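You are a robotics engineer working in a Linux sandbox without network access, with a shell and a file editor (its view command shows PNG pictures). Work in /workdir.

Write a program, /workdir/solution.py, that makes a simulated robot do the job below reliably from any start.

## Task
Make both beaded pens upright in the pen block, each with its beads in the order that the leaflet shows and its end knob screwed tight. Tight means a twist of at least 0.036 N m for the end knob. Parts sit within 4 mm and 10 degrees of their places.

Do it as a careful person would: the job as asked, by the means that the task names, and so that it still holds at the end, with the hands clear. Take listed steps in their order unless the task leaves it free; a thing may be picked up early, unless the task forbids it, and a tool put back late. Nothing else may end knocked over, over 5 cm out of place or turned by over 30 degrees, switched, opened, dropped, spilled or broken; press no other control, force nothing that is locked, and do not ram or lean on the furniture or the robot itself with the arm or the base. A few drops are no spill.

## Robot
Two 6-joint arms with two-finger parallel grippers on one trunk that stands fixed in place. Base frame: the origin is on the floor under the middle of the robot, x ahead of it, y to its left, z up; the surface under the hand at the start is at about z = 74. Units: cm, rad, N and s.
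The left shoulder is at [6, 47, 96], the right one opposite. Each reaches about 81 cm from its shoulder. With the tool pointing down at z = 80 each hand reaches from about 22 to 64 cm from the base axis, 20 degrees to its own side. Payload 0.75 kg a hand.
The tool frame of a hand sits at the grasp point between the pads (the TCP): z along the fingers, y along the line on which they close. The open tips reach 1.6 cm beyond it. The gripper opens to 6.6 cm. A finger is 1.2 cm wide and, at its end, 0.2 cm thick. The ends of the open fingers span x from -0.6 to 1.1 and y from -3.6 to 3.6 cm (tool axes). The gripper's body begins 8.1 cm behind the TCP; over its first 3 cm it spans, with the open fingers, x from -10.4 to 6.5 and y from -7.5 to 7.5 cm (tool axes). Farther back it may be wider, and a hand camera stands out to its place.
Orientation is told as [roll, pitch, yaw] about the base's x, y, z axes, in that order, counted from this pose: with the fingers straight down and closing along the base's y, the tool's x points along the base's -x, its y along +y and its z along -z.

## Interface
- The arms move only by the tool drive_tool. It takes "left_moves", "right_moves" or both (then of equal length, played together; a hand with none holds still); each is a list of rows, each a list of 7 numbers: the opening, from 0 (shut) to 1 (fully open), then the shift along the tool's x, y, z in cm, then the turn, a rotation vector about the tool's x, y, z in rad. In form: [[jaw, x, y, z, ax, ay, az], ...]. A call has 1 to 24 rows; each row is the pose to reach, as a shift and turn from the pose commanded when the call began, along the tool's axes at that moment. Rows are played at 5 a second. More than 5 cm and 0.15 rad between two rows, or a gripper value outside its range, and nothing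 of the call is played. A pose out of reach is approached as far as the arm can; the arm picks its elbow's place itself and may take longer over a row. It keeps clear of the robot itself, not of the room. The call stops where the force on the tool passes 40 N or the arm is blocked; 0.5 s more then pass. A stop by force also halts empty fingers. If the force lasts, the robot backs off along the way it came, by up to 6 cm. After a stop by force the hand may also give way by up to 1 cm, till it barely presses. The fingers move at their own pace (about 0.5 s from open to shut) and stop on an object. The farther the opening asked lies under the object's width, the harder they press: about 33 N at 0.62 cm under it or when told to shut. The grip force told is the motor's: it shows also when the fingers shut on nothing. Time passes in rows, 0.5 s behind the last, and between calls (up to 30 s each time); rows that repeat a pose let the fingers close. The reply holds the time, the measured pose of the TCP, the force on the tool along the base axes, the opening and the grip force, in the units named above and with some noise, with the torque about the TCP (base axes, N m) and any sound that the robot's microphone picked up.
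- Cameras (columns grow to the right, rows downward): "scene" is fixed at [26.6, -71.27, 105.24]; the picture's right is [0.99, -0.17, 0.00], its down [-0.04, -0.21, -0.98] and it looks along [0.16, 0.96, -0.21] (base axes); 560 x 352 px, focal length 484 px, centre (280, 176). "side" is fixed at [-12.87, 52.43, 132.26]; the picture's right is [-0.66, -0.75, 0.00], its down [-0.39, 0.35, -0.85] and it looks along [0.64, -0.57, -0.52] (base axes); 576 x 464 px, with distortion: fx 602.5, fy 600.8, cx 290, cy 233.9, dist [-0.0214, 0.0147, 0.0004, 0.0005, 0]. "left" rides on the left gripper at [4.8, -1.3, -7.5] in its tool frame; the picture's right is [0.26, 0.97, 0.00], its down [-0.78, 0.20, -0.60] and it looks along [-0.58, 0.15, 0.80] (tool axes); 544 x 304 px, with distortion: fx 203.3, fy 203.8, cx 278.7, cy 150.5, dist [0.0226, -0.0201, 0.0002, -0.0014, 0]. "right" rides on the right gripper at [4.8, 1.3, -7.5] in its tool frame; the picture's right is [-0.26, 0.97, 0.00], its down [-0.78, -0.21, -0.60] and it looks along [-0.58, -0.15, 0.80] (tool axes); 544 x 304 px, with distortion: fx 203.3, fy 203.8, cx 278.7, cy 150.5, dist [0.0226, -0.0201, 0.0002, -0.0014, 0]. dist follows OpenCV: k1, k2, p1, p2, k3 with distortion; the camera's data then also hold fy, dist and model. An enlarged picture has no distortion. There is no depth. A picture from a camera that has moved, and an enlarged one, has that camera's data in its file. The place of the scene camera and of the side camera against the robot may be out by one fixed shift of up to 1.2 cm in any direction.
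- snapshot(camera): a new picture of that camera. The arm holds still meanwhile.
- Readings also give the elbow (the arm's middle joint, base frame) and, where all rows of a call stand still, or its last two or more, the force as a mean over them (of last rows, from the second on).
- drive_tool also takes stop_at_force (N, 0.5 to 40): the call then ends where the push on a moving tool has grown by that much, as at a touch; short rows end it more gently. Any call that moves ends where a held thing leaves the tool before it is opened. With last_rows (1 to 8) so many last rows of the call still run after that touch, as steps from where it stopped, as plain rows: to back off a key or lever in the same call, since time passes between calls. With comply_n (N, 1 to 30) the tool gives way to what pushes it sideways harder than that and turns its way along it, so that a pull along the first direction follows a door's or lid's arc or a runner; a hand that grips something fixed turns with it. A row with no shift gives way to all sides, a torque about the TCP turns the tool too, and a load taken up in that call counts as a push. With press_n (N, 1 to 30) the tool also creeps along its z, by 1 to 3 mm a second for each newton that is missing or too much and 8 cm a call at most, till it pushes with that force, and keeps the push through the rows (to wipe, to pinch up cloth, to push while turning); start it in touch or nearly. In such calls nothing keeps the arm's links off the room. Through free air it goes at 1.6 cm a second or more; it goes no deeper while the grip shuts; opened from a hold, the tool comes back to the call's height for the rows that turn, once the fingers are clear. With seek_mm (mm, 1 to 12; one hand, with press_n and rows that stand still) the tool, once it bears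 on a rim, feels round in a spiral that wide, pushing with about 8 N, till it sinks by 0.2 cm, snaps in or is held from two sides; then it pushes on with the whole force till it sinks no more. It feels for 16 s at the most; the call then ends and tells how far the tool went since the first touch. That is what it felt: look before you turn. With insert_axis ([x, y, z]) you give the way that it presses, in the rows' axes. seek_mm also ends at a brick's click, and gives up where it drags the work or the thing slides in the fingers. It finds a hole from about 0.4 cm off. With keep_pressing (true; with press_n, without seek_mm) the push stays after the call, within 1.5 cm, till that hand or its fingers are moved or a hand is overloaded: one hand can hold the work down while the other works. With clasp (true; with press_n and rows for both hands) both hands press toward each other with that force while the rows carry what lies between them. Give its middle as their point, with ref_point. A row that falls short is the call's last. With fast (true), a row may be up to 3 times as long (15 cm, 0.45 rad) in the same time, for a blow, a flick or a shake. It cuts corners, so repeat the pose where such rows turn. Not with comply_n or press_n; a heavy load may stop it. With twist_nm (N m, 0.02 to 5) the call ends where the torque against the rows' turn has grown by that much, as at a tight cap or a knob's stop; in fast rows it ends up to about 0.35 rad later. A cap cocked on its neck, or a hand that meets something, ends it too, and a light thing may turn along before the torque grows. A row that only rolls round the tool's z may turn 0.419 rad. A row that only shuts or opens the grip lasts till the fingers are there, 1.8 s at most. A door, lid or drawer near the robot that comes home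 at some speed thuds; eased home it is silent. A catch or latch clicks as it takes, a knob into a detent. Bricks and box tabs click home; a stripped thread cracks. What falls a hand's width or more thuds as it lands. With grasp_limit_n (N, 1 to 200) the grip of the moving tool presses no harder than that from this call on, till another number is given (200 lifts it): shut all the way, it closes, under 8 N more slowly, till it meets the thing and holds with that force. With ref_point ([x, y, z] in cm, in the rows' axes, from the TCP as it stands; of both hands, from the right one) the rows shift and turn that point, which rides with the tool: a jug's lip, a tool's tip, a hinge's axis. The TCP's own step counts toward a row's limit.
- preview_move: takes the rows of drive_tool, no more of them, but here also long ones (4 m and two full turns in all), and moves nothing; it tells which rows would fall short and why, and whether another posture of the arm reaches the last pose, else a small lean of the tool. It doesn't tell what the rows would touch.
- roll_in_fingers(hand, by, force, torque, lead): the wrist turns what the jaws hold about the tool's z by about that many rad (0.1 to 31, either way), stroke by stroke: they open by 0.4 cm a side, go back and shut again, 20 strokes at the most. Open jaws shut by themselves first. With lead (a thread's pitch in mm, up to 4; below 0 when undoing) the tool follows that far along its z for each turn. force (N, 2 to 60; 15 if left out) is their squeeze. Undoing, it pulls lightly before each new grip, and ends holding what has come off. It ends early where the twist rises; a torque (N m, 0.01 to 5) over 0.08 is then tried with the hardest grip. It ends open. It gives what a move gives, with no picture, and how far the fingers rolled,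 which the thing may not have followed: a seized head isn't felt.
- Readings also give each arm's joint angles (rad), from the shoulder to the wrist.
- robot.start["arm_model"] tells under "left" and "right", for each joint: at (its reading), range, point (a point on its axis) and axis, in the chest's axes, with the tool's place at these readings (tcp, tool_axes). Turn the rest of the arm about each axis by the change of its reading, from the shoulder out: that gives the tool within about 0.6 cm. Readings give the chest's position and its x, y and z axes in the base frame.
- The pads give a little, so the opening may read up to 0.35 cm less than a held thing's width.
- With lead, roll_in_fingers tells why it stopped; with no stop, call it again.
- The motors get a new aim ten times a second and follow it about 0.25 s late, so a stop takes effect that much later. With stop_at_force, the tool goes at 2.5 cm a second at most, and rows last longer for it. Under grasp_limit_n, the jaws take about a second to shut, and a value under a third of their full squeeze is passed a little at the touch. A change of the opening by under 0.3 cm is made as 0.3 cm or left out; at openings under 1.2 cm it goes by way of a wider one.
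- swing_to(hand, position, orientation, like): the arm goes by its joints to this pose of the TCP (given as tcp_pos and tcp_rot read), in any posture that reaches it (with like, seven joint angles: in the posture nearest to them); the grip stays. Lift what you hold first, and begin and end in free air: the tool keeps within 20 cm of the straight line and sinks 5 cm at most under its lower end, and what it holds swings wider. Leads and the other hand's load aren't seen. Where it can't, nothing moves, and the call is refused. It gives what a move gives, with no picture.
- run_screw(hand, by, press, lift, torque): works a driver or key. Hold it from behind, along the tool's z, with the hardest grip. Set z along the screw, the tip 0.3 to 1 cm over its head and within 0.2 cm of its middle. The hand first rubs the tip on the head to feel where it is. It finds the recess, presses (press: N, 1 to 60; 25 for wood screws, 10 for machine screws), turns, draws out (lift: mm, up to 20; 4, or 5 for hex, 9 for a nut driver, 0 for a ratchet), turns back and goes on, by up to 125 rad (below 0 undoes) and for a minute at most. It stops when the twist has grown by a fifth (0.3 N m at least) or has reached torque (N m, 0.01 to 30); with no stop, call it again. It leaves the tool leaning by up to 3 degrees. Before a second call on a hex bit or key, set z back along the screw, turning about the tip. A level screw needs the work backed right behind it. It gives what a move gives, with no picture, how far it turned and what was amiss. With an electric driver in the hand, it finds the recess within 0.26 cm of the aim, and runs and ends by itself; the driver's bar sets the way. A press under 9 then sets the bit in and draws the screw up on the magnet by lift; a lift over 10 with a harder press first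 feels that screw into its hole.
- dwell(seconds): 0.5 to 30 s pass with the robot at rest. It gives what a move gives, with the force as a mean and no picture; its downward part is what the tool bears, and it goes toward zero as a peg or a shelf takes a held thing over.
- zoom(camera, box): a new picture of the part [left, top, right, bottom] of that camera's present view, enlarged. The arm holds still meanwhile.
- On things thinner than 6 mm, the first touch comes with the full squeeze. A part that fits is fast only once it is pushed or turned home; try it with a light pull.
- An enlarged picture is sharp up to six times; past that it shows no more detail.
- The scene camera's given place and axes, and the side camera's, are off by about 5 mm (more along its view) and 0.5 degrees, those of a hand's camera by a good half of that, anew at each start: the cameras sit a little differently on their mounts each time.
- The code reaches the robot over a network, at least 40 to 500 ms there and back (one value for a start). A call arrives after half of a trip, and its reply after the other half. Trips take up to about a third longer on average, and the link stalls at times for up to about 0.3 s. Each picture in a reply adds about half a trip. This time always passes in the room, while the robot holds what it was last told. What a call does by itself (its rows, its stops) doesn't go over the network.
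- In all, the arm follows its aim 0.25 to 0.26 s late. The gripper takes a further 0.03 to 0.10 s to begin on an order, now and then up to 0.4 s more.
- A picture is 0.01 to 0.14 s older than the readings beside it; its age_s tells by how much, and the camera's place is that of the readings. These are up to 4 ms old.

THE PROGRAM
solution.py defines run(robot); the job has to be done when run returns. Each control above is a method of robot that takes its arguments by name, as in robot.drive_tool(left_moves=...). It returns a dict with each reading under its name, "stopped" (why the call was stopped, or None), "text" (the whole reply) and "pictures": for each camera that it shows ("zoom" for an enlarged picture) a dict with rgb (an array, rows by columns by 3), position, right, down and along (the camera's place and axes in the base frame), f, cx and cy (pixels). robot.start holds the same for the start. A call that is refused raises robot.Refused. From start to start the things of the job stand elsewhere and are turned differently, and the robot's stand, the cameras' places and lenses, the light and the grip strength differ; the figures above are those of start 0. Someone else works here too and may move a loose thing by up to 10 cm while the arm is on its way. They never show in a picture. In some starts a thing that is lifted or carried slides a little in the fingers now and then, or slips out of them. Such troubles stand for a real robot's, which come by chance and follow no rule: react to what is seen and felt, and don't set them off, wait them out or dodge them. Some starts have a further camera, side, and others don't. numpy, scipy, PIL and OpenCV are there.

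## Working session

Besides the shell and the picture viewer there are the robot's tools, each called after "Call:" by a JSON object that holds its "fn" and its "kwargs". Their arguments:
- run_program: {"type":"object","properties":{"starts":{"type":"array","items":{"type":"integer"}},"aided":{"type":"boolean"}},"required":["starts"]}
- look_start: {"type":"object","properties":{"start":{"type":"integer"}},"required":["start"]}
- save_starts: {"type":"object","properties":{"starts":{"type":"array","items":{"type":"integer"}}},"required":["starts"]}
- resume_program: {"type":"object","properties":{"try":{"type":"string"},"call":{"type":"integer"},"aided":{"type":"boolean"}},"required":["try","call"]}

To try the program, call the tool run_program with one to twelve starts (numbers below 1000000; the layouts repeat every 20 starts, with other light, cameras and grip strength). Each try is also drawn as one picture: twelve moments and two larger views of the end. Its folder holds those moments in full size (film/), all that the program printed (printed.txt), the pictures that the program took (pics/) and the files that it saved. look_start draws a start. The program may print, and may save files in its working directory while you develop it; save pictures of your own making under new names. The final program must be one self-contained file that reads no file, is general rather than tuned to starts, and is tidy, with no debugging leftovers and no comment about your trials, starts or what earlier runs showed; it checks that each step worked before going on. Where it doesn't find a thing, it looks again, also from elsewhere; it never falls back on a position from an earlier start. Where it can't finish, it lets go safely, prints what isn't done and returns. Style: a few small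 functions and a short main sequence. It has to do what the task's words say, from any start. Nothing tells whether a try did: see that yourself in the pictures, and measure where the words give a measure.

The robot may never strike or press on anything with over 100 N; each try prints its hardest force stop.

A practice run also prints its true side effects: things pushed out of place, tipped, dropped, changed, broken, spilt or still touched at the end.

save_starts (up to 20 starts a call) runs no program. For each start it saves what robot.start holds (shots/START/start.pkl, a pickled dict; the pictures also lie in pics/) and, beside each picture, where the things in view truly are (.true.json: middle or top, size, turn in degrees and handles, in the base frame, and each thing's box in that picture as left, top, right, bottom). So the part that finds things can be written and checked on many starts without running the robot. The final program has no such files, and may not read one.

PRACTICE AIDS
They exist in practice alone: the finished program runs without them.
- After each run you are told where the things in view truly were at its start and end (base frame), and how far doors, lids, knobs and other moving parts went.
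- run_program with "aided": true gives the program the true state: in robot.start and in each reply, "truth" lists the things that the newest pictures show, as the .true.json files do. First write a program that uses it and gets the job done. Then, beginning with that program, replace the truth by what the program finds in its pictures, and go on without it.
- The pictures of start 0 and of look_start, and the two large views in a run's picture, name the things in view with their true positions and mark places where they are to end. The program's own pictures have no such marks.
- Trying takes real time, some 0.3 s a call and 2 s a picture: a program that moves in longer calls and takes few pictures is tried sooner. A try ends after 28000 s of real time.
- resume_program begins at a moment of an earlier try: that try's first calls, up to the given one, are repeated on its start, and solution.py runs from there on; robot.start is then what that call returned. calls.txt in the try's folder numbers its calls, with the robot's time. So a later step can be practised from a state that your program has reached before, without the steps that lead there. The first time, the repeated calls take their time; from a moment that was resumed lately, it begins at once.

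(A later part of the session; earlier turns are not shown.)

```bash
cd /workdir; cat dev/act.py
```

```text
# ---------------------------------------------------------------- choosing grasps

LEANS = np.arange(-4, 7) * .15
GRASPS = attitudes(HEADINGS, LEANS)[0]
ALL_GRASPS = np.vstack([GRASPS @ about(2, spin) for spin in (0, -.45, .45, -.8, .8)])
FINGERTIP = np.array([.32, 0, 1.7])
SQUEEZE = 25
STROKE = 2.7        # the last joint rolls between plus and minus this to turn a knob
PEN_LEANS = np.arange(-.55, -.1, .07)
PEN_PAD, PEN_GRIP = np.array([.3, 0, .9]), -1.8      # where a pen lies in the tool's frame; where on the pen
BEAD_PAD, KNOB_PAD = np.array([.35, 0, 1.25]), np.array([.05, 0, 1.35])
KNOB_HIGH, KNOB_LOW = 8.65, 8.3     # where a knob sits along its pen as its thread catches, and when it is tight


def pad(part):
    """Where a part is to lie in the tool's frame; a knob, on the axis about which the hand rolls."""
    return KNOB_PAD if part.name == 'knob' else BEAD_PAD


def gape(part):
    return 2 * RADIUS[part.name] + .9


def above_floor(places, axes, floor, opening):
    """Raises poses of the tool till the open fingertips are off the surface below."""
    lowest = places[:, 2] + axes[:, 2] @ FINGERTIP - np.abs(axes[:, 2, :2]) @ [.52, opening / 2]
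    return places + (floor + .15 - lowest).clip(0)[:, None] * UP


def grasps(room, arm, part, axes):
    """The tool's places on a loose part in some attitudes, and their costs."""
    floor = part.centre[2] - (HALF if part.axes[2, 2] > .97 else RADIUS)[part.name]
    floor = BLOCK_TOP if floor > BLOCK_TOP - .5 else min(floor, BOARD + .1)
    wanted, closing = part.centre - axes @ pad(part), axes[:, :, 1] @ part.axes
    places = above_floor(wanted, axes, floor, gape(part))
    cost = room.cost(arm, places, axes, gape(part)) + .3 * room.cost(arm, places + 3.5 * UP, axes, gape(part))
    if part.name in ('green', 'yellow'):
        cost += 1.5 * np.cos(3 * bearing(closing)) ** 2
    return places, cost + 3 * closing[:, 2] ** 2 + np.abs(axes[:, 2, 1]) * (5 + 30 * (places - wanted)[:, 2])


def by_lean(cost):
    return cost.reshape(len(HEADINGS), -1).min(0)


def tilts(part, axes, bores):
    """How far from upright a part is in each of some attitudes, for each way its bore may lie in the hand."""
    rise = axes[:, 2] @ bores.T
    return np.arccos((rise if part.name == 'knob' else np.abs(rise)).clip(-1, 1))


def free_spots(bench, room):
    """Some places on the mat with nothing near, from the middle outward."""
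    clear = (room.layers[..., 6] < TABLE + .1) & (cv2.erode(cv2.dilate(bench.mat, disc(.3)), disc(2)) > 0) & (XS[:, None] > bench.front + 3)
    spots = CELLS[::12, ::12][clear[::12, ::12]]
    return spots[np.argsort(norm(spots - [37, 0], axis=1))[:40:3]]


def choose(bench, part, onward, aside):
    """The best arm, place and axes to grasp a part with, and a spot to take it to first, if it needs one.

    onward tells for each arm what each of the LEANS costs in the work that the part is fetched for.
    """
    room, room_later = bench.room([part]), bench.room([part], bench.finished_pens())
    picks = {arm: grasps(room, arm, part, ALL_GRASPS) for arm in bench.arms}
    options = [(1e9, None, 0, None)]
    for arm, work in onward.items() if part.axes[2, 2] > .97 and not aside else ():
        total = picks[arm][1][:len(GRASPS)] + np.tile(work, len(HEADINGS))
        options.append((total.min(), arm, total.argmin(), None))
    askew = tilts(part, GRASPS[:len(LEANS)], part.axes[:, 2] @ ALL_GRASPS)
    for spot in free_spots(bench, room_later) if min(o[0] for o in options) > 3.5 else ():
        there = Thing(part.name, np.append(spot, TABLE + HALF[part.name]))
        puts = {arm: by_lean(grasps(room_later, arm, there, GRASPS)[1]) for arm in bench.arms}
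        later = 2.5 + min((puts[arm] + work).min() for arm, work in onward.items())
        for arm in bench.arms:
            total = picks[arm][1] + (puts[arm][:, None] + 5 * askew ** 2).min(0) + later
            options.append((total.min(), arm, total.argmin(), spot))
    _, arm, best, spot = min(options, key=lambda o: o[0])
    return (arm, picks[arm][0][best], ALL_GRASPS[best], spot) if arm else (None,) * 4


def upright_poses(arm, centre):
    """The tool's places and axes, all round, that hold its thing upright at a point."""
    axes = about(2, HEADINGS) @ righting(arm.hold[1][:, 2])
    return centre - axes @ arm.hold[0], axes


def best_upright(room, arm, centres, opening):
    """The best axes in which to hold a thing upright on its way through some points."""
    cost = sum(room.cost(arm, *upright_poses(arm, centre), opening) for centre in centres)
    if not np.isfinite(cost.min()):
        raise Trouble(f'the {arm.name} arm cannot hold the {arm.held} upright at {centres[0].round(1)}')
    return upright_poses(arm, centres[0])[1][cost.argmin()]


# ---------------------------------------------------------------- looking closely

def examine(bench, arm, part):
    """Looks at a loose part from several sides till its place and its bore are clear; tells whether it is there."""
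    views, shape = bench.two_looks(arm, part.centre, 2.2, .5), part.shape()
    while True:
        centre, axes = fit_loose(views, part.name, part.centre)
        outline, ends = scores(views, shape[:1], centre, axes), scores(views, shape[1:], centre, axes)
        seen = (outline + ends).mean() > .52 if part.name == 'knob' else outline.max() > .27
        if not seen or not .3 < centre[2] - TABLE < (3 if part.centre[2] < BLOCK_TOP else 5.4):
            return False
        part.centre, part.axes = centre, axes
        if len(views) == 4 or outline.min() > .55 * outline.max() and ends.max() > .25:
            return True
        views.append(peek(bench.room(), arm, centre, 2.2, .8, [view.place for view in views]))


def whereabouts(bench, part):
    """Puts a loose part where it was last seen, then at each of its likeliest places in a new look around."""
    if part.centre is not None:
        yield
    views = bench.look_around()
    for spot in bench.find_loose(views, part)[:4]:
        part.centre, part.axes = spot, np.eye(3)
        bench.map_rest(views)
        yield


def locate(bench, part, plan):
    """Finds a loose part; gives the arm that saw it."""
    for _ in whereabouts(bench, part):
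        arm = plan()[0] or bench.nearest(part.centre)
        if norm(part.centre - arm.shoulder) < 80 and examine(bench, arm, part):
            return arm
    raise Trouble(f'the {part} is not to be found')


def fit_held(arm, point, radius):
    """Looks at the thing in a hand; gives the picture and two fits: near where it should be, and anywhere."""
    view = arm.look(point, radius)
    near, far = (fit([view], arm.held.shape(), *arm.carried(view.q), shift, [swing, swing, .25])
                 for shift, swing in ((.08, .025), (.3, .2)))
    if max(near[2], far[2]) < .2:
        raise Trouble(f'the {arm.held} is not as it should be in the hand')
    return view, near, far if far[2] > near[2] + .07 else near


def check_pen_hold(arm):
    """Sees how a pen lies between the fingers; its distance from the camera counts little unless it has slid."""
    centre, axes = arm.carried()
    view, near, best = fit_held(arm, centre - 3.5 * axes[:, 2], 5)
    ray = unit(best[0] - view.place)
    arm.take(arm.held, best[0] - .75 * (best is near) * ray * ((best[0] - centre) @ ray), best[1], view.q)


def check_hold(arm):
    """Sees how a bead or a knob lies between the fingers; one that has clearly moved is taken to have slid down."""
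    view, near, best = fit_held(arm, arm.carried()[0], 1.4)
    centre, axes = arm.carried(view.q)
    sight, ray = centre - view.place, unit(best[0] - view.place)
    if norm(ray * norm(sight) - sight) > .15:
        centre = view.place + ray * norm(sight[:2]) / norm(ray[:2])
    else:
        centre = centre + .6 * (ray * norm(sight) - sight)
    arm.take(arm.held, centre, best[1] if best[1][:, 2] @ axes[:, 2] < np.cos(.15) else axes, view.q)


# ---------------------------------------------------------------- taking and putting down

def come_down(arm, point, place, axes, below=0.0, **options):
    """Brings a point of the tool straight down to where it is at a pose, or below; tells whether nothing held it up."""
    arm.follow([arm.reach(place + 1.5 * UP, axes)], pace=1)
    return arm.sink(point, place + axes @ point, below, **options)


def touch_down(arm, place, axes):
    if not come_down(arm, FINGERTIP, place, axes, slack=.2) and arm.pose()[0][2] > place[2] + .5:
        raise Trouble(f'the {arm.name} hand has met something on its way down')


def grasp(arm, thing):
    """Shuts the fingers on a thing, which centres it between them."""
    opening = arm.opening
    arm.grip(0, SQUEEZE)
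    if arm.shut or arm.width > opening - .3:
        raise Trouble(f'the fingers did not close on the {thing}')
    arm.take(thing, thing.centre, thing.axes)
    arm.hold[0][1] = 0


def pick(bench, arm, thing, place, axes, opening):
    arm.opening = opening
    travel(bench.room(), bench.use(arm), arm.reach(place + 3.5 * UP, axes))
    touch_down(arm, place, axes)
    grasp(arm, thing)
    arm.glide(arm.pose()[0] + 3.2 * UP, axes)


def back_off(bench, arm):
    """Takes a hand clear of its work, and opens it unless it holds something."""
    if arm.held and arm.shut:
        arm.release(3.2)
    elif not arm.held and not arm.opening:
        arm.grip(3.2)
    place, axes = arm.pose()
    ends = [bench.on_pen(pen, PEN_END) for pen in bench.pens if pen is not arm.held]
    ends = [end[2] + 4.5 for end in ends if norm((end - place)[:2]) < 3]
    rise = max([4 * (place[2] < 90), *(ends - place[2])])
    if rise > 1:
        sideways = ends and not arm.held and axes[2, 2] > -.5
        arm.glide(place + (UP - 5 * axes[:, 2] if sideways else rise * UP), axes, pace=1.2, rest=2, touching=True)


def put_down(bench, arm, spot):
    """Sets the bead or knob in a hand on the mat, as nearly upright as the hand can."""
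    part, room = arm.held, bench.room()
    bore = arm.hold[1][:, 2]
    axes = np.vstack([GRASPS, *(about(2, HEADINGS) @ righting(sign * bore) for sign in (1, -1))])
    askew = tilts(part, axes, bore)
    height = TABLE + .08 + np.where(askew < .15, HALF[part.name], RADIUS[part.name])
    places = np.c_[np.tile(spot, (len(axes), 1)), height] - axes @ arm.hold[0]
    places = above_floor(places, axes, TABLE, gape(part))
    cost = room.cost(arm, places, axes, gape(part)) + 10 * askew ** 2
    place, axes = places[cost.argmin()], axes[cost.argmin()]
    travel(room, arm, arm.reach(place + 3.5 * UP, axes))
    touch_down(arm, place, axes)
    arm.release(gape(part) + .4)
    arm.glide(place + 4 * UP, axes)
    part.axes = np.eye(3)


def fetch(bench, part, onward, aside=False):
    """Takes a part up for some work, by way of a free spot if it lies askew or out of the way; gives the arm.

    With aside, it is only taken to such a spot.
    """
    plan = lambda: choose(bench, part, onward, aside)
    for _ in range(6):
        looked = locate(bench, part, plan)
        arm, place, axes, spot = plan()
        if arm is None:
            break
        if arm is looked:
            pick(bench, arm, part, place, axes, gape(part))
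            if spot is not None:
                put_down(bench, arm, spot)
            if spot is None or aside:
                return arm
    raise Trouble(f'there is no way to take the {part} upright')


def bring_forward(bench, part):
    """Moves a part that the standing pens would hide to a free spot."""
    if part.centre is None:
        return
    now, later = (min(grasps(room, arm, part, ALL_GRASPS)[1].min() for arm in bench.arms)
                  for room in (bench.room([part]), bench.room([part], bench.finished_pens())))
    if later > now + 1.5:
        fetch(bench, part, {arm: 4 * (LEANS - .3) ** 2 for arm in bench.arms}, aside=True)


# ---------------------------------------------------------------- standing the pens in the block

def examine_pen(bench, arm, pen):
    """Measures a pen that lies, whichever way round."""
    views = bench.two_looks(arm, pen.point(-2.5), 5.5, .35)
    ways = [(pen.centre, pen.axes), (pen.point(-7), pen.axes @ about(0, np.pi))]
    centre, axes, score = max((fit(views, pen.shape(), *way, .45, [.06, .06, 0]) for way in ways), key=lambda f: f[2])
    if score < .5:
        raise Trouble(f'the {pen} is not where it was')
    pen.centre, pen.axes = centre, axes


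def pen_grasps(room, arm, centre, heading):
    """The tool's places and axes on a lying pen for each of the PEN_LEANS, and their costs."""
    axes = attitude(heading, PEN_LEANS)
    places = above_floor(centre + PEN_GRIP * about(2, heading)[:, 0] - axes @ PEN_PAD, axes, centre[2] - .56 - .8 * (centre[2] > TABLE + 1.9), 2.6)
    return places, axes, room.cost(arm, places, axes, 2.4) + room.cost(arm, places + 3.5 * UP, axes, 2.4)


def choose_for_pen(bench, pen):
    """The best arm, place and axes to take a lying pen with, and where and how to lay it for the other arm, if need be."""
    room, upright = bench.room([pen]), attitudes(HEADINGS, np.pi / 2 + PEN_LEANS)[0]
    picks = {arm: pen_grasps(room, arm, pen.centre, bearing(pen.axes[:, 2])) for arm in bench.arms}
    inserts = {arm: by_lean(sum(room.cost(arm, bench.block.stand(pen) + (PEN_GRIP + lift) * UP - upright @ PEN_PAD, upright, 2.4)
                                for lift in (0, 5))) for arm in bench.arms}
    options = [(picks[arm][2] + inserts[arm], arm, None) for arm in bench.arms]
    for *spot, heading in lattice(np.arange(30, 52, 3), np.arange(-12, 20, 3), HEADINGS[::2]) if min(o[0].min() for o in options) > 12 else ():
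        centre = np.append(spot, TABLE + .56)
        shaft = centre + 2.5 * UP + np.outer(np.linspace(-9, 9, 13), about(2, heading)[:, 0])
        if room.distance(shaft).min() > 2.9 and shaft[:, 0].min() > bench.front + 1:
            there = {arm: pen_grasps(room, arm, centre, heading)[2] for arm in bench.arms}
            later = 5 + min((there[arm] + inserts[arm]).min() for arm in bench.arms)
            options += [(picks[arm][2] + there[arm] + later, arm, (centre, heading)) for arm in bench.arms]
    total, arm, relay = min(options, key=lambda o: o[0].min())
    if not np.isfinite(total.min()):
        raise Trouble(f'no arm can take the {pen} to its hole')
    return arm, picks[arm][0][total.argmin()], picks[arm][1][total.argmin()], relay


def lay_down(bench, arm, centre, heading):
    """Lays the pen in a hand on the table."""
    check_pen_hold(arm)
    lying = about(2, heading) @ about(1, np.pi / 2)
    axes = attitude(heading, -np.arcsin(abs(arm.hold[1][2, 2])))
    place = above_floor((centre + .1 * UP - axes @ arm.hold[0])[None], axes[None], TABLE, 2.4)[0]
    travel(bench.room(), arm, arm.reach(place + 4 * UP, axes))
    touch_down(arm, place, axes)
    pen = arm.held
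    arm.release(2.4)
    arm.glide(place + 4 * UP, axes)
    pen.centre, pen.axes = centre, lying


def find_hole(bench, arm, pen):
    hole = bench.block.hole(pen)
    views = bench.two_looks(arm, hole, 2.2, .45)
< truncated lines 315-368 >
...pens[0]
    rise = BLOCK_TOP - find_hole(bench, bench.nearest(bench.block.hole(pen)), pen)[2]
    for arm in bench.arms:
        arm.errors[10] += rise


# ---------------------------------------------------------------- threading

def threading_way(pen, part):
    """Where a bead hovers over the rod, and how far down it is taken."""
    half, seat = HALF[part.name], pen.seat(len(pen.beads))
    return PEN_END + half + 2, max(seat + .15, min(seat + .8, PEN_END - half - .7))


def threading_costs(bench, pen, part):
    """For each arm, what it costs to thread a bead that is held at each of the LEANS."""
    room, liking = bench.room([pen]), np.where(LEANS < .1, np.inf, 4 * (LEANS - .3) ** 2)
    places = [bench.on_pen(pen, z) - GRASPS @ BEAD_PAD for z in threading_way(pen, part)]
    return {arm: by_lean(sum(room.cost(arm, p, GRASPS, 3) for p in places)) + liking for arm in bench.arms}


def come_over(bench, arm, pen, place, axes):
    """Brings a hand to a pose over a pen; gives pictures of the pen's end from aside and from there."""
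    room = bench.room()
    aside = peek(room, arm, bench.on_pen(pen, PEN_END), 1.8, .7, [place + axes @ arm.mount[0]])
    end = bench.on_pen(pen, PEN_END)
    travel(room, arm, arm.reach(place, axes), rest=3)
    aside.place = aside.place + bench.on_pen(pen, PEN_END) - end        # an arm that holds the pen creeps
    return [aside, arm.look(end - .3 * UP, 1.6)]


def hover_over_rod(bench, arm, pen, axes):
    """Brings the part in a hand over a pen's rod; gives where that ends."""
    tip, shape, doubt = bench.on_pen(pen, PEN_END), pen.end(), .25 if bench.holder else .05
    out_of_sight = [max(1 - 3 * np.arccos(-.9999 * axes[2, 2]), 0), 0, 0]
    views = come_over(bench, arm, pen, tip + (HALF[arm.held.name] + 2) * UP - axes @ (arm.hold[0] + out_of_sight), axes)
    check_hold(arm)
    found = best_fit(views, shape, tip + .45 * lattice([-1, 1], [-1, 1], [0]), np.eye(3), [.35, .35, doubt], [.02, .02, 0])
    guesses = np.append(found[0][:2], tip[2]) + np.outer([0, -doubt, doubt], UP)
    found = best_fit(views, shape, guesses, found[1], [.06, .06, doubt / 2], [.01, .01, 0])
    if scores(views, shape, *found[:2]).min() < .35:
        raise Trouble(f'the rod of the {pen} is not to be seen')
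    return found[0]


def slip_over(bench, arm, pen):
    """Gets the bead in a hand onto a rod, with a light push that it must give way to; gives the rod's end and the tool's axes."""
    for _ in range(3):
        axes = best_upright(bench.room([pen]), arm, [bench.on_pen(pen, z) for z in threading_way(pen, arm.held)], 3)
        tip = hover_over_rod(bench, arm, pen, axes)
        axes = righting(axes @ arm.hold[1][:, 2]) @ axes
        if come_down(arm, arm.hold[0], tip + HALF[arm.held.name] * UP - axes @ arm.hold[0], axes, .65):
            return tip, axes
        arm.glide(arm.pose()[0] + 3 * UP, axes)
    raise Trouble(f'the {arm.held} does not go onto the rod')


def slide_down(bench, arm, pen, tip, axes):
    """Takes the bead in a hand down a rod and lets it go; gives a picture of where it should then sit."""
    bead, stand, low = arm.held, bench.block.stand(pen), threading_way(pen, arm.held)[1]
    for z, pace in ((max(low, PEN_END - HALF[bead.name] - 1.5), .4), (low, .6)):
        centre = np.append(stand[:2] + (tip - stand)[:2] * (z / PEN_END) ** 2, tip[2] - PEN_END + z)
        arm.glide(centre - axes @ arm.hold[0], axes, pace=pace, touching=True)
    arm.release(3.4)
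    arm.play([arm.aim] * 2)
    bead.centre[2] = tip[2] - PEN_END + pen.seat(len(pen.beads))
    return arm.look(bead.centre, 2)


def is_seated(views, bead):
    """Tells whether a bead shows where it should sit, rather than the bare rod."""
    centre, axes, score = fit(views, bead.shape()[:1], bead.centre, bead.axes, [.25, .25, .1], [.03, .03, .5])
    bare = fit(views, BARE_ROD, bead.centre, np.eye(3), [.2, .2, 0], 0)[2]
    return score > bare + .1 and max(filled(view, Thing(bead.name, centre, axes)) for view in views) > .3


def thread(bench, pen):
    stand_pen(bench, pen)
    bead, seated = bench.next_part(pen), False
    arm = fetch(bench, bead, threading_costs(bench, pen, bead))
    try:
        seated = is_seated([slide_down(bench, arm, pen, *slip_over(bench, arm, pen))], bead)
    except Stopped:
        if not arm.shut:
            raise
    back_off(bench, arm)
    bead.centre, bead.axes = bench.on_pen(pen, pen.seat(len(pen.beads))), np.eye(3)
    if not seated and not is_seated(bench.two_looks(arm, bead.centre, 2, 1), bead):
        raise Trouble(f'the {bead} is not on its pen')
    pen.beads.append(bead.name)
    bench.loose.remove(bead)


# ---------------------------------------------------------------- the knobs

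def choose_for_closing(bench, pen):
    """The arm that holds a pen, its axes for that, the arm that turns the knob, and where the pen is held meanwhile.

    The turning hand must point straight down; a pen that it cannot reach so is lifted nearer.
    """
    room, stand = bench.room([pen]), bench.block.stand(pen)
    axes, down = attitudes(HEADINGS, [1.15, 1.25, 1.35])[0], attitude(HEADINGS[::3], 0)
    options = []
    for holder, turner in itertools.permutations(bench.arms):
        def holding(centre):
            aside = wrap(bearing(axes[:, :, 2]) - bearing(centre - holder.shoulder))
            return room.cost(holder, centre + PEN_GRIP * UP - axes @ PEN_PAD, axes, 3) + .3 * aside ** 2

        def turning(centre):
            return sum(np.sort(room.cost(turner, np.tile(centre + z * UP, (len(down), 1)), down, 2.4))[-3] for z in (9.6, 13))

        options.append((holding(stand) + turning(stand), holder, turner, None))
        lifting = holding(stand) + holding(stand + 5 * UP) + 6
        for work in lattice(np.arange(32, 50, 4), np.arange(-12, 13, 4), [stand[2] + 1.5, stand[2] + 5.5]):
            if room.distance(work + np.outer([-6, -3, 0], UP)).min() > 3.4:
                there = holding(work).reshape(len(HEADINGS), -1).min(0)
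                options.append((lifting + np.tile(there, len(HEADINGS)) + turning(work) + .03 * norm(work - stand), holder, turner, work))
    total, holder, turner, work = min(options, key=lambda o: o[0].min())
    if not np.isfinite(total.min()):
        raise Trouble(f'no arm can hold the {pen}')
    return holder, axes[total.argmin()], turner, work


def hold_pen(bench, arm, pen, axes):
    """Grips a standing pen by its barrel."""
    views = bench.two_looks(arm, pen.point(-2.5), 3.5, 1.15)
    pen.centre, pen.axes, score = fit(views, pen.shape(), pen.centre, np.eye(3), [.4, .4, .1], [.04, .04, 0])
    if score < .4:
        raise Trouble(f'the {pen} is not where it was')
    place, way_out = pen.point(PEN_GRIP) - axes @ PEN_PAD, UP / 4.5 - axes[:, 2]
    arm.opening = 3.2
    travel(bench.room(), arm, arm.reach(place + 4.5 * way_out, axes))
    arm.glide(place + 1.5 * way_out, axes)
    for back in (.9, .4, .1, 0):
        arm.nudge(PEN_PAD, pen.point(PEN_GRIP) + back * way_out)
    grasp(arm, pen)


def lift_out(bench, arm, work):
    """Draws the pen in a hand out of its hole, and carries it upright to where it is to be closed."""
    arm.held.standing = False
    arm.glide(arm.pose()[0] + 5 * UP, pace=.5, touching=True)
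    check_pen_hold(arm)
    room, (places, axes) = bench.room(), upright_poses(arm, work)
    radial = attitude(bearing(work - arm.shoulder), 1.25)[:, 2]
    best = (room.cost(arm, places, axes, 1.2) + .6 * norm(axes[:, :, 2] - radial, axis=1) ** 2).argmin()
    travel(room, arm, arm.reach(places[best], axes[best]))
    arm.glide(arm.pose()[0] + .5 * UP, rest=3)      # after a rise, the joints' friction bears a push from above


def measure_end(holder, point, height):
    """Corrects how the pen lies in a hand by where its point at some height was seen; gives its axes."""
    centre, axes = holder.carried()
    axes = righting(unit(point - centre - PEN_GRIP * axes[:, 2])).T
    holder.take(holder.held, point - height * axes[:, 2], axes)
    return axes


def straight_down(arm, point, roll):
    """The tool's axes straight over a point, with the last joint at some reading."""
    q = arm.reach(point + 4 * UP, attitude(bearing(point - arm.shoulder), 0))
    return arm.pose(np.append(q[:5], roll))[1]


def stays_on(turner, holder):
    """Draws a hand up with a light grip; tells whether the knob has stayed with the pen."""
    gap = turner.pose()[0][2] - holder.pose()[0][2]
    turner.grip(0, 6)
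    with contextlib.suppress(Stopped):
        turner.glide(turner.pose()[0] + 3 * UP, touching=True)
    turner.play([turner.aim] * 2)
    return turner.shut or turner.pose()[0][2] - holder.pose()[0][2] < gap + 1.4


def start_knob(bench, turner, pen):
    """Sets the knob in a hand on the rod, and turns it till its thread has caught."""
    for _ in range(4):
        axes = straight_down(turner, bench.on_pen(pen, PEN_END), .2 - STROKE)
        tip = hover_over_rod(bench, turner, pen, axes)
        axes = measure_end(bench.holder, tip, PEN_END) @ axes
        bore = turner.hold[0] - HALF['knob'] * turner.hold[1][:, 2]
        come_down(turner, bore, tip - axes @ bore, axes, .6, force=2.5)
        turner.roll(STROKE)
        if stays_on(turner, bench.holder):
            bench.loose.remove(turner.held)
            pen.capped = True
            turner.release(3.2)
            return back_off(bench, turner)
        turner.grip(0, SQUEEZE)
    raise Trouble('the knob does not catch its thread')


def reach_for_knob(bench, turner, pen):
    """Sees that the knob is on a pen, and brings the open fingers down beside it."""
    turner.grip(2.4)
    knob = bench.on_pen(pen, KNOB_HIGH)
    axes = straight_down(turner, knob, -STROKE)
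    views = come_over(bench, turner, pen, knob + 3 * UP - axes @ KNOB_PAD, axes)
    centre, _, score = fit(views, KNOB, knob, bench.holder.carried()[1], [.3, .3, .2], [.02, .02, .25])
    if fit(views, pen.end(), bench.on_pen(pen, PEN_END), np.eye(3), .3, [.02, .02, 0])[2] > score + .45:
        pen.capped = False
        bench.loose.append(Thing('knob'))
    if score < .5 or not pen.capped:
        raise Trouble(f'the knob is not to be seen on the {pen}')
    axes = measure_end(bench.holder, centre, KNOB_HIGH) @ axes
    come_down(turner, KNOB_PAD, centre - axes @ KNOB_PAD, axes, .15, slack=.15)


def screw(bench, turner, pen):
    """Turns a knob down its thread, stroke by stroke, till the twist rises twice in a row."""
    turned, seated = 0, 0
    while seated < 2:
        if turned > 60:
            raise Trouble('the knob does not get tight')
        turner.roll(0 if seated else -STROKE)
        for _ in range(5):
            if norm(turner.miss(KNOB_PAD, bench.on_pen(pen, KNOB_LOW)) * [1, 1, .55]) > .14:
                turner.nudge(KNOB_PAD, bench.on_pen(pen, KNOB_LOW))
        turner.grip(0, SQUEEZE)
        if not .9 < turner.width < 1.4:
            raise Trouble('the fingers did not close on the knob')
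        before = turner.q[5]
        seated = seated + 1 if turner.roll(STROKE, .12 if seated else .4, twist_nm=.05 if seated else .04) else 0
        turned += turner.q[5] - before
        turner.grip(2.4)
    pen.closed = True
    back_off(bench, turner)


def close(bench, pen):
    """Screws the knob onto a pen, which the other hand holds meanwhile."""
    stand_pen(bench, pen)
    if pen.closed:
        return
    holder, axes, turner, work = choose_for_closing(bench, pen)
    if not pen.capped:
        fetch(bench, bench.next_part(pen), {turner: np.where(LEANS == 0, 0, np.inf)})
    hold_pen(bench, holder, pen, axes)
    if work is not None:
        lift_out(bench, holder, work)
    check_pen_hold(holder)
    bench.holder = holder
    if not pen.capped:
        start_knob(bench, turner, pen)
    reach_for_knob(bench, turner, pen)
    screw(bench, turner, pen)
    bench.park(turner)
    put_away(bench, holder)


# ---------------------------------------------------------------- the job

def put_away(bench, arm):
    """Leaves what a hand holds: a pen in its hole, anything else on the mat."""
    bench.holder = None
    if not isinstance(arm.held, Pen):
        put_down(bench, bench.use(arm), free_spots(bench, bench.room())[0])
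    elif arm.held.standing:
        leave_standing(bench, arm)
    else:
        insert(bench, arm, arm.held)


def clear_hands(bench):
    for arm in sorted(bench.arms, key=lambda a: isinstance(a.held, Pen)):
        if isinstance(arm.held, Pen) and arm.held.standing:
            arm.release(3.2)
        back_off(bench, arm)
    bench.holder = None


def empty_hands(bench):
    for arm in sorted(bench.arms, key=lambda a: not isinstance(a.held, Pen)):
        if arm.held:
            put_away(bench, arm)


def recover(bench):
    """After trouble: gets the hands clear, finds all things anew, and puts away what the hands still hold."""
    if bench.block.centre is not None:
        clear_hands(bench)
        bench.look_around()
        empty_hands(bench)


def attempt(step, bench, *things):
    for tried in range(5):
        try:
            if tried:
                recover(bench)
            return step(bench, *things)
        except Trouble as trouble:
            print(trouble)
    raise Trouble('Trying again does not help.')


def last_look(bench, pen):
    """Sees that a closed pen stands in the block with each bead in its place."""
    stand_pen(bench, pen)
    arm = bench.use(bench.nearest(pen.centre))
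    vantage(bench.room(), arm, pen.point(3), 5, 1.2)
    view = arm.look()
    centre, axes, _ = fit([view], pen.shape() + pen.stack(), pen.centre, pen.axes, [.3, .3, .1], [.04, .04, 0])
    for k, name in enumerate(pen.beads):
        if filled(view, Thing(name, centre + pen.seat(k) * axes[:, 2], axes)) < .1:
            raise Trouble(f'the {name} bead does not show in its place on the {pen}')


def build(bench):
    attempt(Bench.look_around, bench)
    attempt(level_with_block, bench)
    for part in bench.loose:
        attempt(bring_forward, bench, part)
    for pen in sorted(bench.pens, key=lambda p: -norm(bench.block.hole(p) - bench.nearest(p.centre).shoulder)):
        attempt(stand_pen, bench, pen)
    for pen in bench.pens * 5:
        attempt(thread, bench, pen)
    for step, pen in itertools.product((close, last_look), bench.pens):
        attempt(step, bench, pen)


def report(bench):
    for pen in bench.pens:
        left = ['to be stood in the block'] * (not pen.standing) + [f'its {name} bead' for name in LEAFLET[pen.name][len(pen.beads):]]
        left += ['its knob screwed tight'] * (not pen.closed)
        print(f'The {pen} ' + ('still needs ' + ', '.join(left) if left else 'is made') + '.')


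def run(robot):
    bench = Bench(robot)
    try:
        build(bench)
    except Trouble as trouble:
        print(trouble)
        for step in (clear_hands, empty_hands) * (bench.block.centre is not None):
            with contextlib.suppress(Trouble):
                step(bench)
    with contextlib.suppress(Trouble):
        bench.park(*bench.arms)
    report(bench)
```

```bash
cd /workdir; sed -n 310,372p dev/act.py; cat dev/log.py; cat dev/mk.sh
```

```text
def find_hole(bench, arm, pen):
    hole = bench.block.hole(pen)
    views = bench.two_looks(arm, hole, 2.2, .45)
    centre, axes, _ = fit(views, HOLE, hole, np.eye(3), [.6, .6, .3], 0)
    if scores(views, HOLE, centre, axes).min() < .4:
        raise Trouble(f'the hole for the {pen} is not where it was')
    bench.move_block(bench.block.centre + (centre - hole) * [1, 1, 0])
    return centre


def insert(bench, arm, pen):
    """Stands the pen in a hand in its hole."""
    hole = find_hole(bench, arm, pen)
    check_pen_hold(arm)
    stand = hole + (PEN_END - SUNK) * UP
    axes = best_upright(bench.room(), arm, [stand, stand + 5 * UP], 2.4)
    travel(bench.room(), arm, arm.reach(stand + 6 * UP - axes @ arm.hold[0], axes), rest=2)
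    check_pen_hold(arm)
    axes = righting(axes @ arm.hold[1][:, 2]) @ axes
    place = stand - axes @ arm.hold[0]
    come_down(arm, arm.hold[0] - PEN_END * arm.hold[1][:, 2], place + SUNK * UP, axes, SUNK - .15, force=5, slack=.12)
    if arm.carried()[0][2] > stand[2] + .8:
        raise Trouble(f'the {pen} does not go into its hole')
    pen.standing = True
    leave_standing(bench, arm)


def leave_standing(bench, arm):
    """Lets go of a pen in its hole, and sees that it stands there."""
    pen, hole = arm.held, bench.block.hole(arm.held)
    arm.release(3.2)
    back_off(bench, arm)
    view = arm.look(pen.point(-2.5), 3.5)
    stand = np.append(pen.centre[:2], bench.block.stand(pen)[2])
    if fit([view], pen.shape(), stand, pen.axes, [.2, .2, .3], [.04, .04, 0])[2] < .3:
        raise Trouble(f'the {pen} does not stand in its hole')
    bench.move_block(bench.block.centre + (pen.point(SUNK - PEN_END) - hole) * [.5, .5, 0])


def stand_pen(bench, pen):
    for _ in range(3):
        if pen.standing:
            return
        examine_pen(bench, choose_for_pen(bench, pen)[0], pen)
        arm, place, axes, relay = choose_for_pen(bench, pen)
        pick(bench, arm, pen, place, axes, 2.6)
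        if relay:
            lay_down(bench, arm, *relay)
        else:
            insert(bench, arm, pen)
    if not pen.standing:
        raise Trouble(f'there is no way to take the {pen} to its hole')


def level_with_block(bench):
    """Takes the height of the block's top as the measure for both arms' heights."""
    pen = bench.pens[0]
    rise = BLOCK_TOP - find_hole(bench, bench.nearest(bench.block.hole(pen)), pen)[2]
    for arm in bench.arms:
        arm.errors[10] += rise


# ======== development harness (not part of the final program)
import pickle, time, traceback
np.set_printoptions(precision=2,suppress=True,linewidth=200)
class Rec:
    def __init__(s,r,n=0): s.r,s.n,s.start,s.Refused,s.t=r,n,r.start,r.Refused,0
    def __getattr__(s,k):
        f=getattr(s.r,k)
        def g(**kw):
            s.n+=1;r=f(**kw);s.t=r.get('time',s.t)
            for key in r:
                if ('sound' in key or 'heard' in key) and r[key]: P('SOUND',r[key])
            if r.get('stopped'): P('STOP',r['stopped'])
            if 'truth' in r and 'pictures' in r and r['pictures']: TRUTH[:]=r['truth']
            return r
        return g
TRUTH=[];ROBOT=[None];OUT=open('log.txt','w');SHOWN=[];KEEP=[]
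def P(*a): print(f'{ROBOT[0].n:4d}',*a,file=OUT,flush=True)
class Pk(pickle.Pickler):
    def persistent_id(s,o):
        if isinstance(o,Rec): return 'robot'
        if isinstance(o,type) and globals().get(o.__name__) is o and o.__module__==__name__: return 'class '+o.__name__
def save(name,state):
    with open(f'ck_{name}.pkl','wb') as f: Pk(f,2).dump((ROBOT[0].n,state))
def load(robot,path):
    class U(pickle.Unpickler):
        def persistent_load(s,k): return robot if k=='robot' else globals()[k[6:]]
    robot.n,state=U(open(path,'rb')).load();return state
def dump(v): return dict(arm=v.arm.name,q=v.q,jpg=cv2.imencode('.jpg',v.rgb,[1,97])[1],matrix=v.matrix,dist=v.dist,place=v.place,axes=v.axes,f=v.f,width=v.width)
def draw(v,part,c,R):
    im=v.rgb.copy()
    for corners,colour,w,face in part:
        if face and face*R[:,2]@unit(v.place-c)<.15: continue
        for x in outlines(v.project(c+corners@R.T).astype(np.float32)[None])[0][0]: cv2.circle(im,tuple(np.clip(x*16,-1e6,1e6).astype(int).tolist()),20,(0,0,255),-1,cv2.LINE_AA,4)
    return im
LAST=[];RECENT=[]
class Abort(Exception): pass
def safely(f,*a,**k):
    try: f(*a,**k)
    except Abort: raise
    except Exception as e: P('HOOKERR',repr(e)[:100])
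def hook(name,after=None,before=None):
    owner=Arm if hasattr(Arm,name) else Bench if hasattr(Bench,name) else None
    f=getattr(owner,name) if owner else globals()[name]
    def g(*a,**k):
        if before: safely(before,*a,**k)
        r=None
        try:
            r=f(*a,**k);return r
        finally:
            if after: safely(after,r,*a,**k)
    setattr(owner,name,g) if owner else globals().__setitem__(name,g)
def note_fit(r,views,part,c,R,*a):
    if r: LAST.append((views,part,r,c,R))
def shown(label,pose=None,part=None):
    if not LAST: return ''
    views=LAST[-1][0];views,p,(c,R,s),c0,R0=max([l for l in LAST if l[0] is views or l[0][0] is views[0] and len(l[0])==len(views)],key=lambda l:l[2][2]);LAST.clear()
    if pose is not None: c,R=pose[:2]
    p=part or p;S=scores(views,p,c,R);k=len(SHOWN);KEEP.append((k,label,[dump(v) for v in views],c0,R0,c,R))
    for v,x in zip(views,S):
        im=cv2.resize(draw(v,p,c,R),(326,182),interpolation=cv2.INTER_AREA);cv2.putText(im,f'{len(SHOWN)} {label} {x:.2f}',(3,14),0,.45,(255,0,0),1,cv2.LINE_AA);SHOWN.append(im)
    return f'#{k} {label} {c} moved {c-c0} tilt {np.degrees(np.arccos(np.clip(R[2,2],-1,1))):.0f} sc {S}'
def flush():
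    pickle.dump(KEEP,open('keep.pkl','wb'))
    for k in range(0,len(SHOWN),30):
        T=SHOWN[k:k+30]
        while len(T)%5: T.append(T[0]*0)
        cv2.imwrite(f'sheet{k//30}.jpg',np.vstack([np.hstack(T[i:i+5]) for i in range(0,len(T),5)])[...,::-1])
def info(a):
    r=a.reply;n=a.name;p,R=a.pose();return f"{n[0]} {p} lean {np.arccos(np.clip(-R[2,2],-1,1)):.2f} w {a.width} F {np.array(r[n+'_ft_force'])}"
def loose(r,views,name,c):
    s=shown(name,r,BEADS[name]);P(' ',s,'body',scores(views,BEADS[name][:1],*r))
HOLD=[None]
def held(r,arm):
    P(' ',shown('held').split(' [')[0],'hold',arm.hold[0],'was',HOLD[0][0],'turned %.1f'%np.degrees(np.arccos(min(1,arm.hold[1][:,2]@HOLD[0][1][:,2]))),'sc',SHOWNSC(),'w',arm.width)
def SHOWNSC():
    k,l,V,c0,R0,c,R=KEEP[-1];return LASTSC[0]
LASTSC=[0]
hook('fit',lambda r,*a:(note_fit(r,*a),r and LASTSC.__setitem__(0,round(max(l[2][2] for l in LAST[-2:]),2))))
hook('fit_loose',loose)
for _n in ('check_hold','check_pen_hold'): hook(_n,held,lambda arm:(HOLD.__setitem__(0,arm.hold),LAST and P(' ',shown('fit'))))
for _n in ('examine_pen','find_hole','leave_standing','hover_over_rod','last_look'): hook(_n,lambda r,*a,_n=_n:P(' ',shown(_n)))
hook('grip',lambda r,a,o,*f:o==0 and P('  grip',info(a)))
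hook('release',None,lambda a,o:P('  release',a.held,a.carried()[0],info(a)))
STEPS=[]
def sunk(r,a,point,goal,*x,**k):
    near=[s for s in STEPS if -3.5<s[2]<6][-6:]
    P('  sunk',r,a.held,'n',len(STEPS),*(' '.join('%.1f'%x for x in s) +' |' for s in near),*(['end',-a.miss(point,goal)*10,'f %.1f'%a.bearing_down()]));GOAL[0]=None
GOAL=[None]
hook('sink',sunk,lambda a,p,g,*x,**k:(STEPS.clear(),GOAL.__setitem__(0,(p,g))))
hook('nudge',None,lambda a,*x,**k:GOAL[0] and STEPS.append([*-a.miss(*GOAL[0])*10,a.bearing_down()]))
def rel(t,h): return ((t.carried()[0] if t.held else t.pose()[0]+t.pose()[1]@KNOB_PAD)-h.carried()[0])@h.carried()[1]
hook('stays_on',lambda r,t,h:P('  stays',r,t.pose()[0],t.width,h.carried()[0]),lambda t,h:P('  pull',rel(t,h),t.pose()[0],h.carried()[0]))
FILL=[]
hook('filled',lambda r,v,t:FILL.append(round(r,2)))
def seated(r,views,bead):
    bare=LAST.pop()[2][2];P(' ',shown('seat'),r,'bare %.2f'%bare,'filled',FILL);FILL.clear()
hook('is_seated',seated);hook('last_look',lambda *a:(P('  filled',FILL),FILL.clear()))
hook('come_over',lambda r,b,a,*x:r and b.holder and P('  creep',(r[0].place-a.camera_pose(r[0].q)[0])*10))
hook('look_around',lambda r,b:r and P('  stock',b.block.centre,*(f'{t.name} {t.centre if t.centre is None else t.centre.round(0)}'+' standing'*getattr(t,'standing',0) for t in b.pens+b.loose)))
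hook('pick',lambda r,b,a,t,place,*x:P('  picked',t,a.hold and a.hold[0]))
hook('roll',lambda r,a,*x,**k:'twist_nm' in k and P('  roll',r,'q5 %.2f'%a.q[5],rel(a,BENCH[0].holder),'w',a.width,'M',a.reply['left_moment'][2],a.reply['right_moment'][2]))
hook('measure_end',lambda r,h,p,z:P(' ',z>8.3 and LAST.pop()[2][2].round(2),shown('end'),'pen tilt',r[:2,2]))
hook('choose_for_closing',lambda r,*a:r and P('  holder',r[0].name,r[3]))
hook('survey',lambda r,*a:P('survey',r and len(r)))
ABORT=[99];_print=print
def print(*a,**k):
    _print(*a,**k)
    if not k: P('SAID',*a)
def recovering(*a):
    P('RECOVER');ABORT[0]-=1
    if ABORT[0]<0: raise Abort()
hook('recover',None,recovering)
BENCH=[None];STEP=[0];SKIP=[0];UNTIL=[999]
_attempt=attempt
def attempt(step,bench,*things):
    STEP[0]+=1
    if STEP[0]>UNTIL[0]: raise Trouble('until')
    if STEP[0]<SKIP[0]: return
    if step is not bring_forward:
        P(f'== {STEP[0]} t={ROBOT[0].t:.0f}',step.__name__,*things);save(str(STEP[0]),bench)
    try: return _attempt(step,bench,*things)
    finally:
        if LAST: safely(lambda:P(' ',shown('end')))
_run=run;RESUME=None
def run(robot):
    robot=ROBOT[0]=Rec(robot);made=Bench.__init__
    def init(self,r):
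        if RESUME:
            self.__dict__=load(robot,RESUME).__dict__;SKIP[0]=int(RESUME.split('_')[-1][:-4]);STEP[0]=12-len(self.loose)
            for a in self.arms: a.pair=self.arms
        else: made(self,r)
        BENCH[0]=self
    Bench.__init__=init
    try: _run(robot)
    except Exception:
        P(traceback.format_exc());_print(traceback.format_exc()[-150:])
    finally:
        P('END t=%.0f cpu %.0f'%(robot.t,time.process_time()));flush();STEP[0]<30 and robot.snapshot(camera='scene')
#!/bin/bash
# dev/mk.sh ["python lines appended"]: builds solution.py with the harness
cd /workdir/dev; cat core.py vis.py map.py plan.py act.py log.py $EXTRA > ../solution.py; echo -e "$1" >> ../solution.py
```

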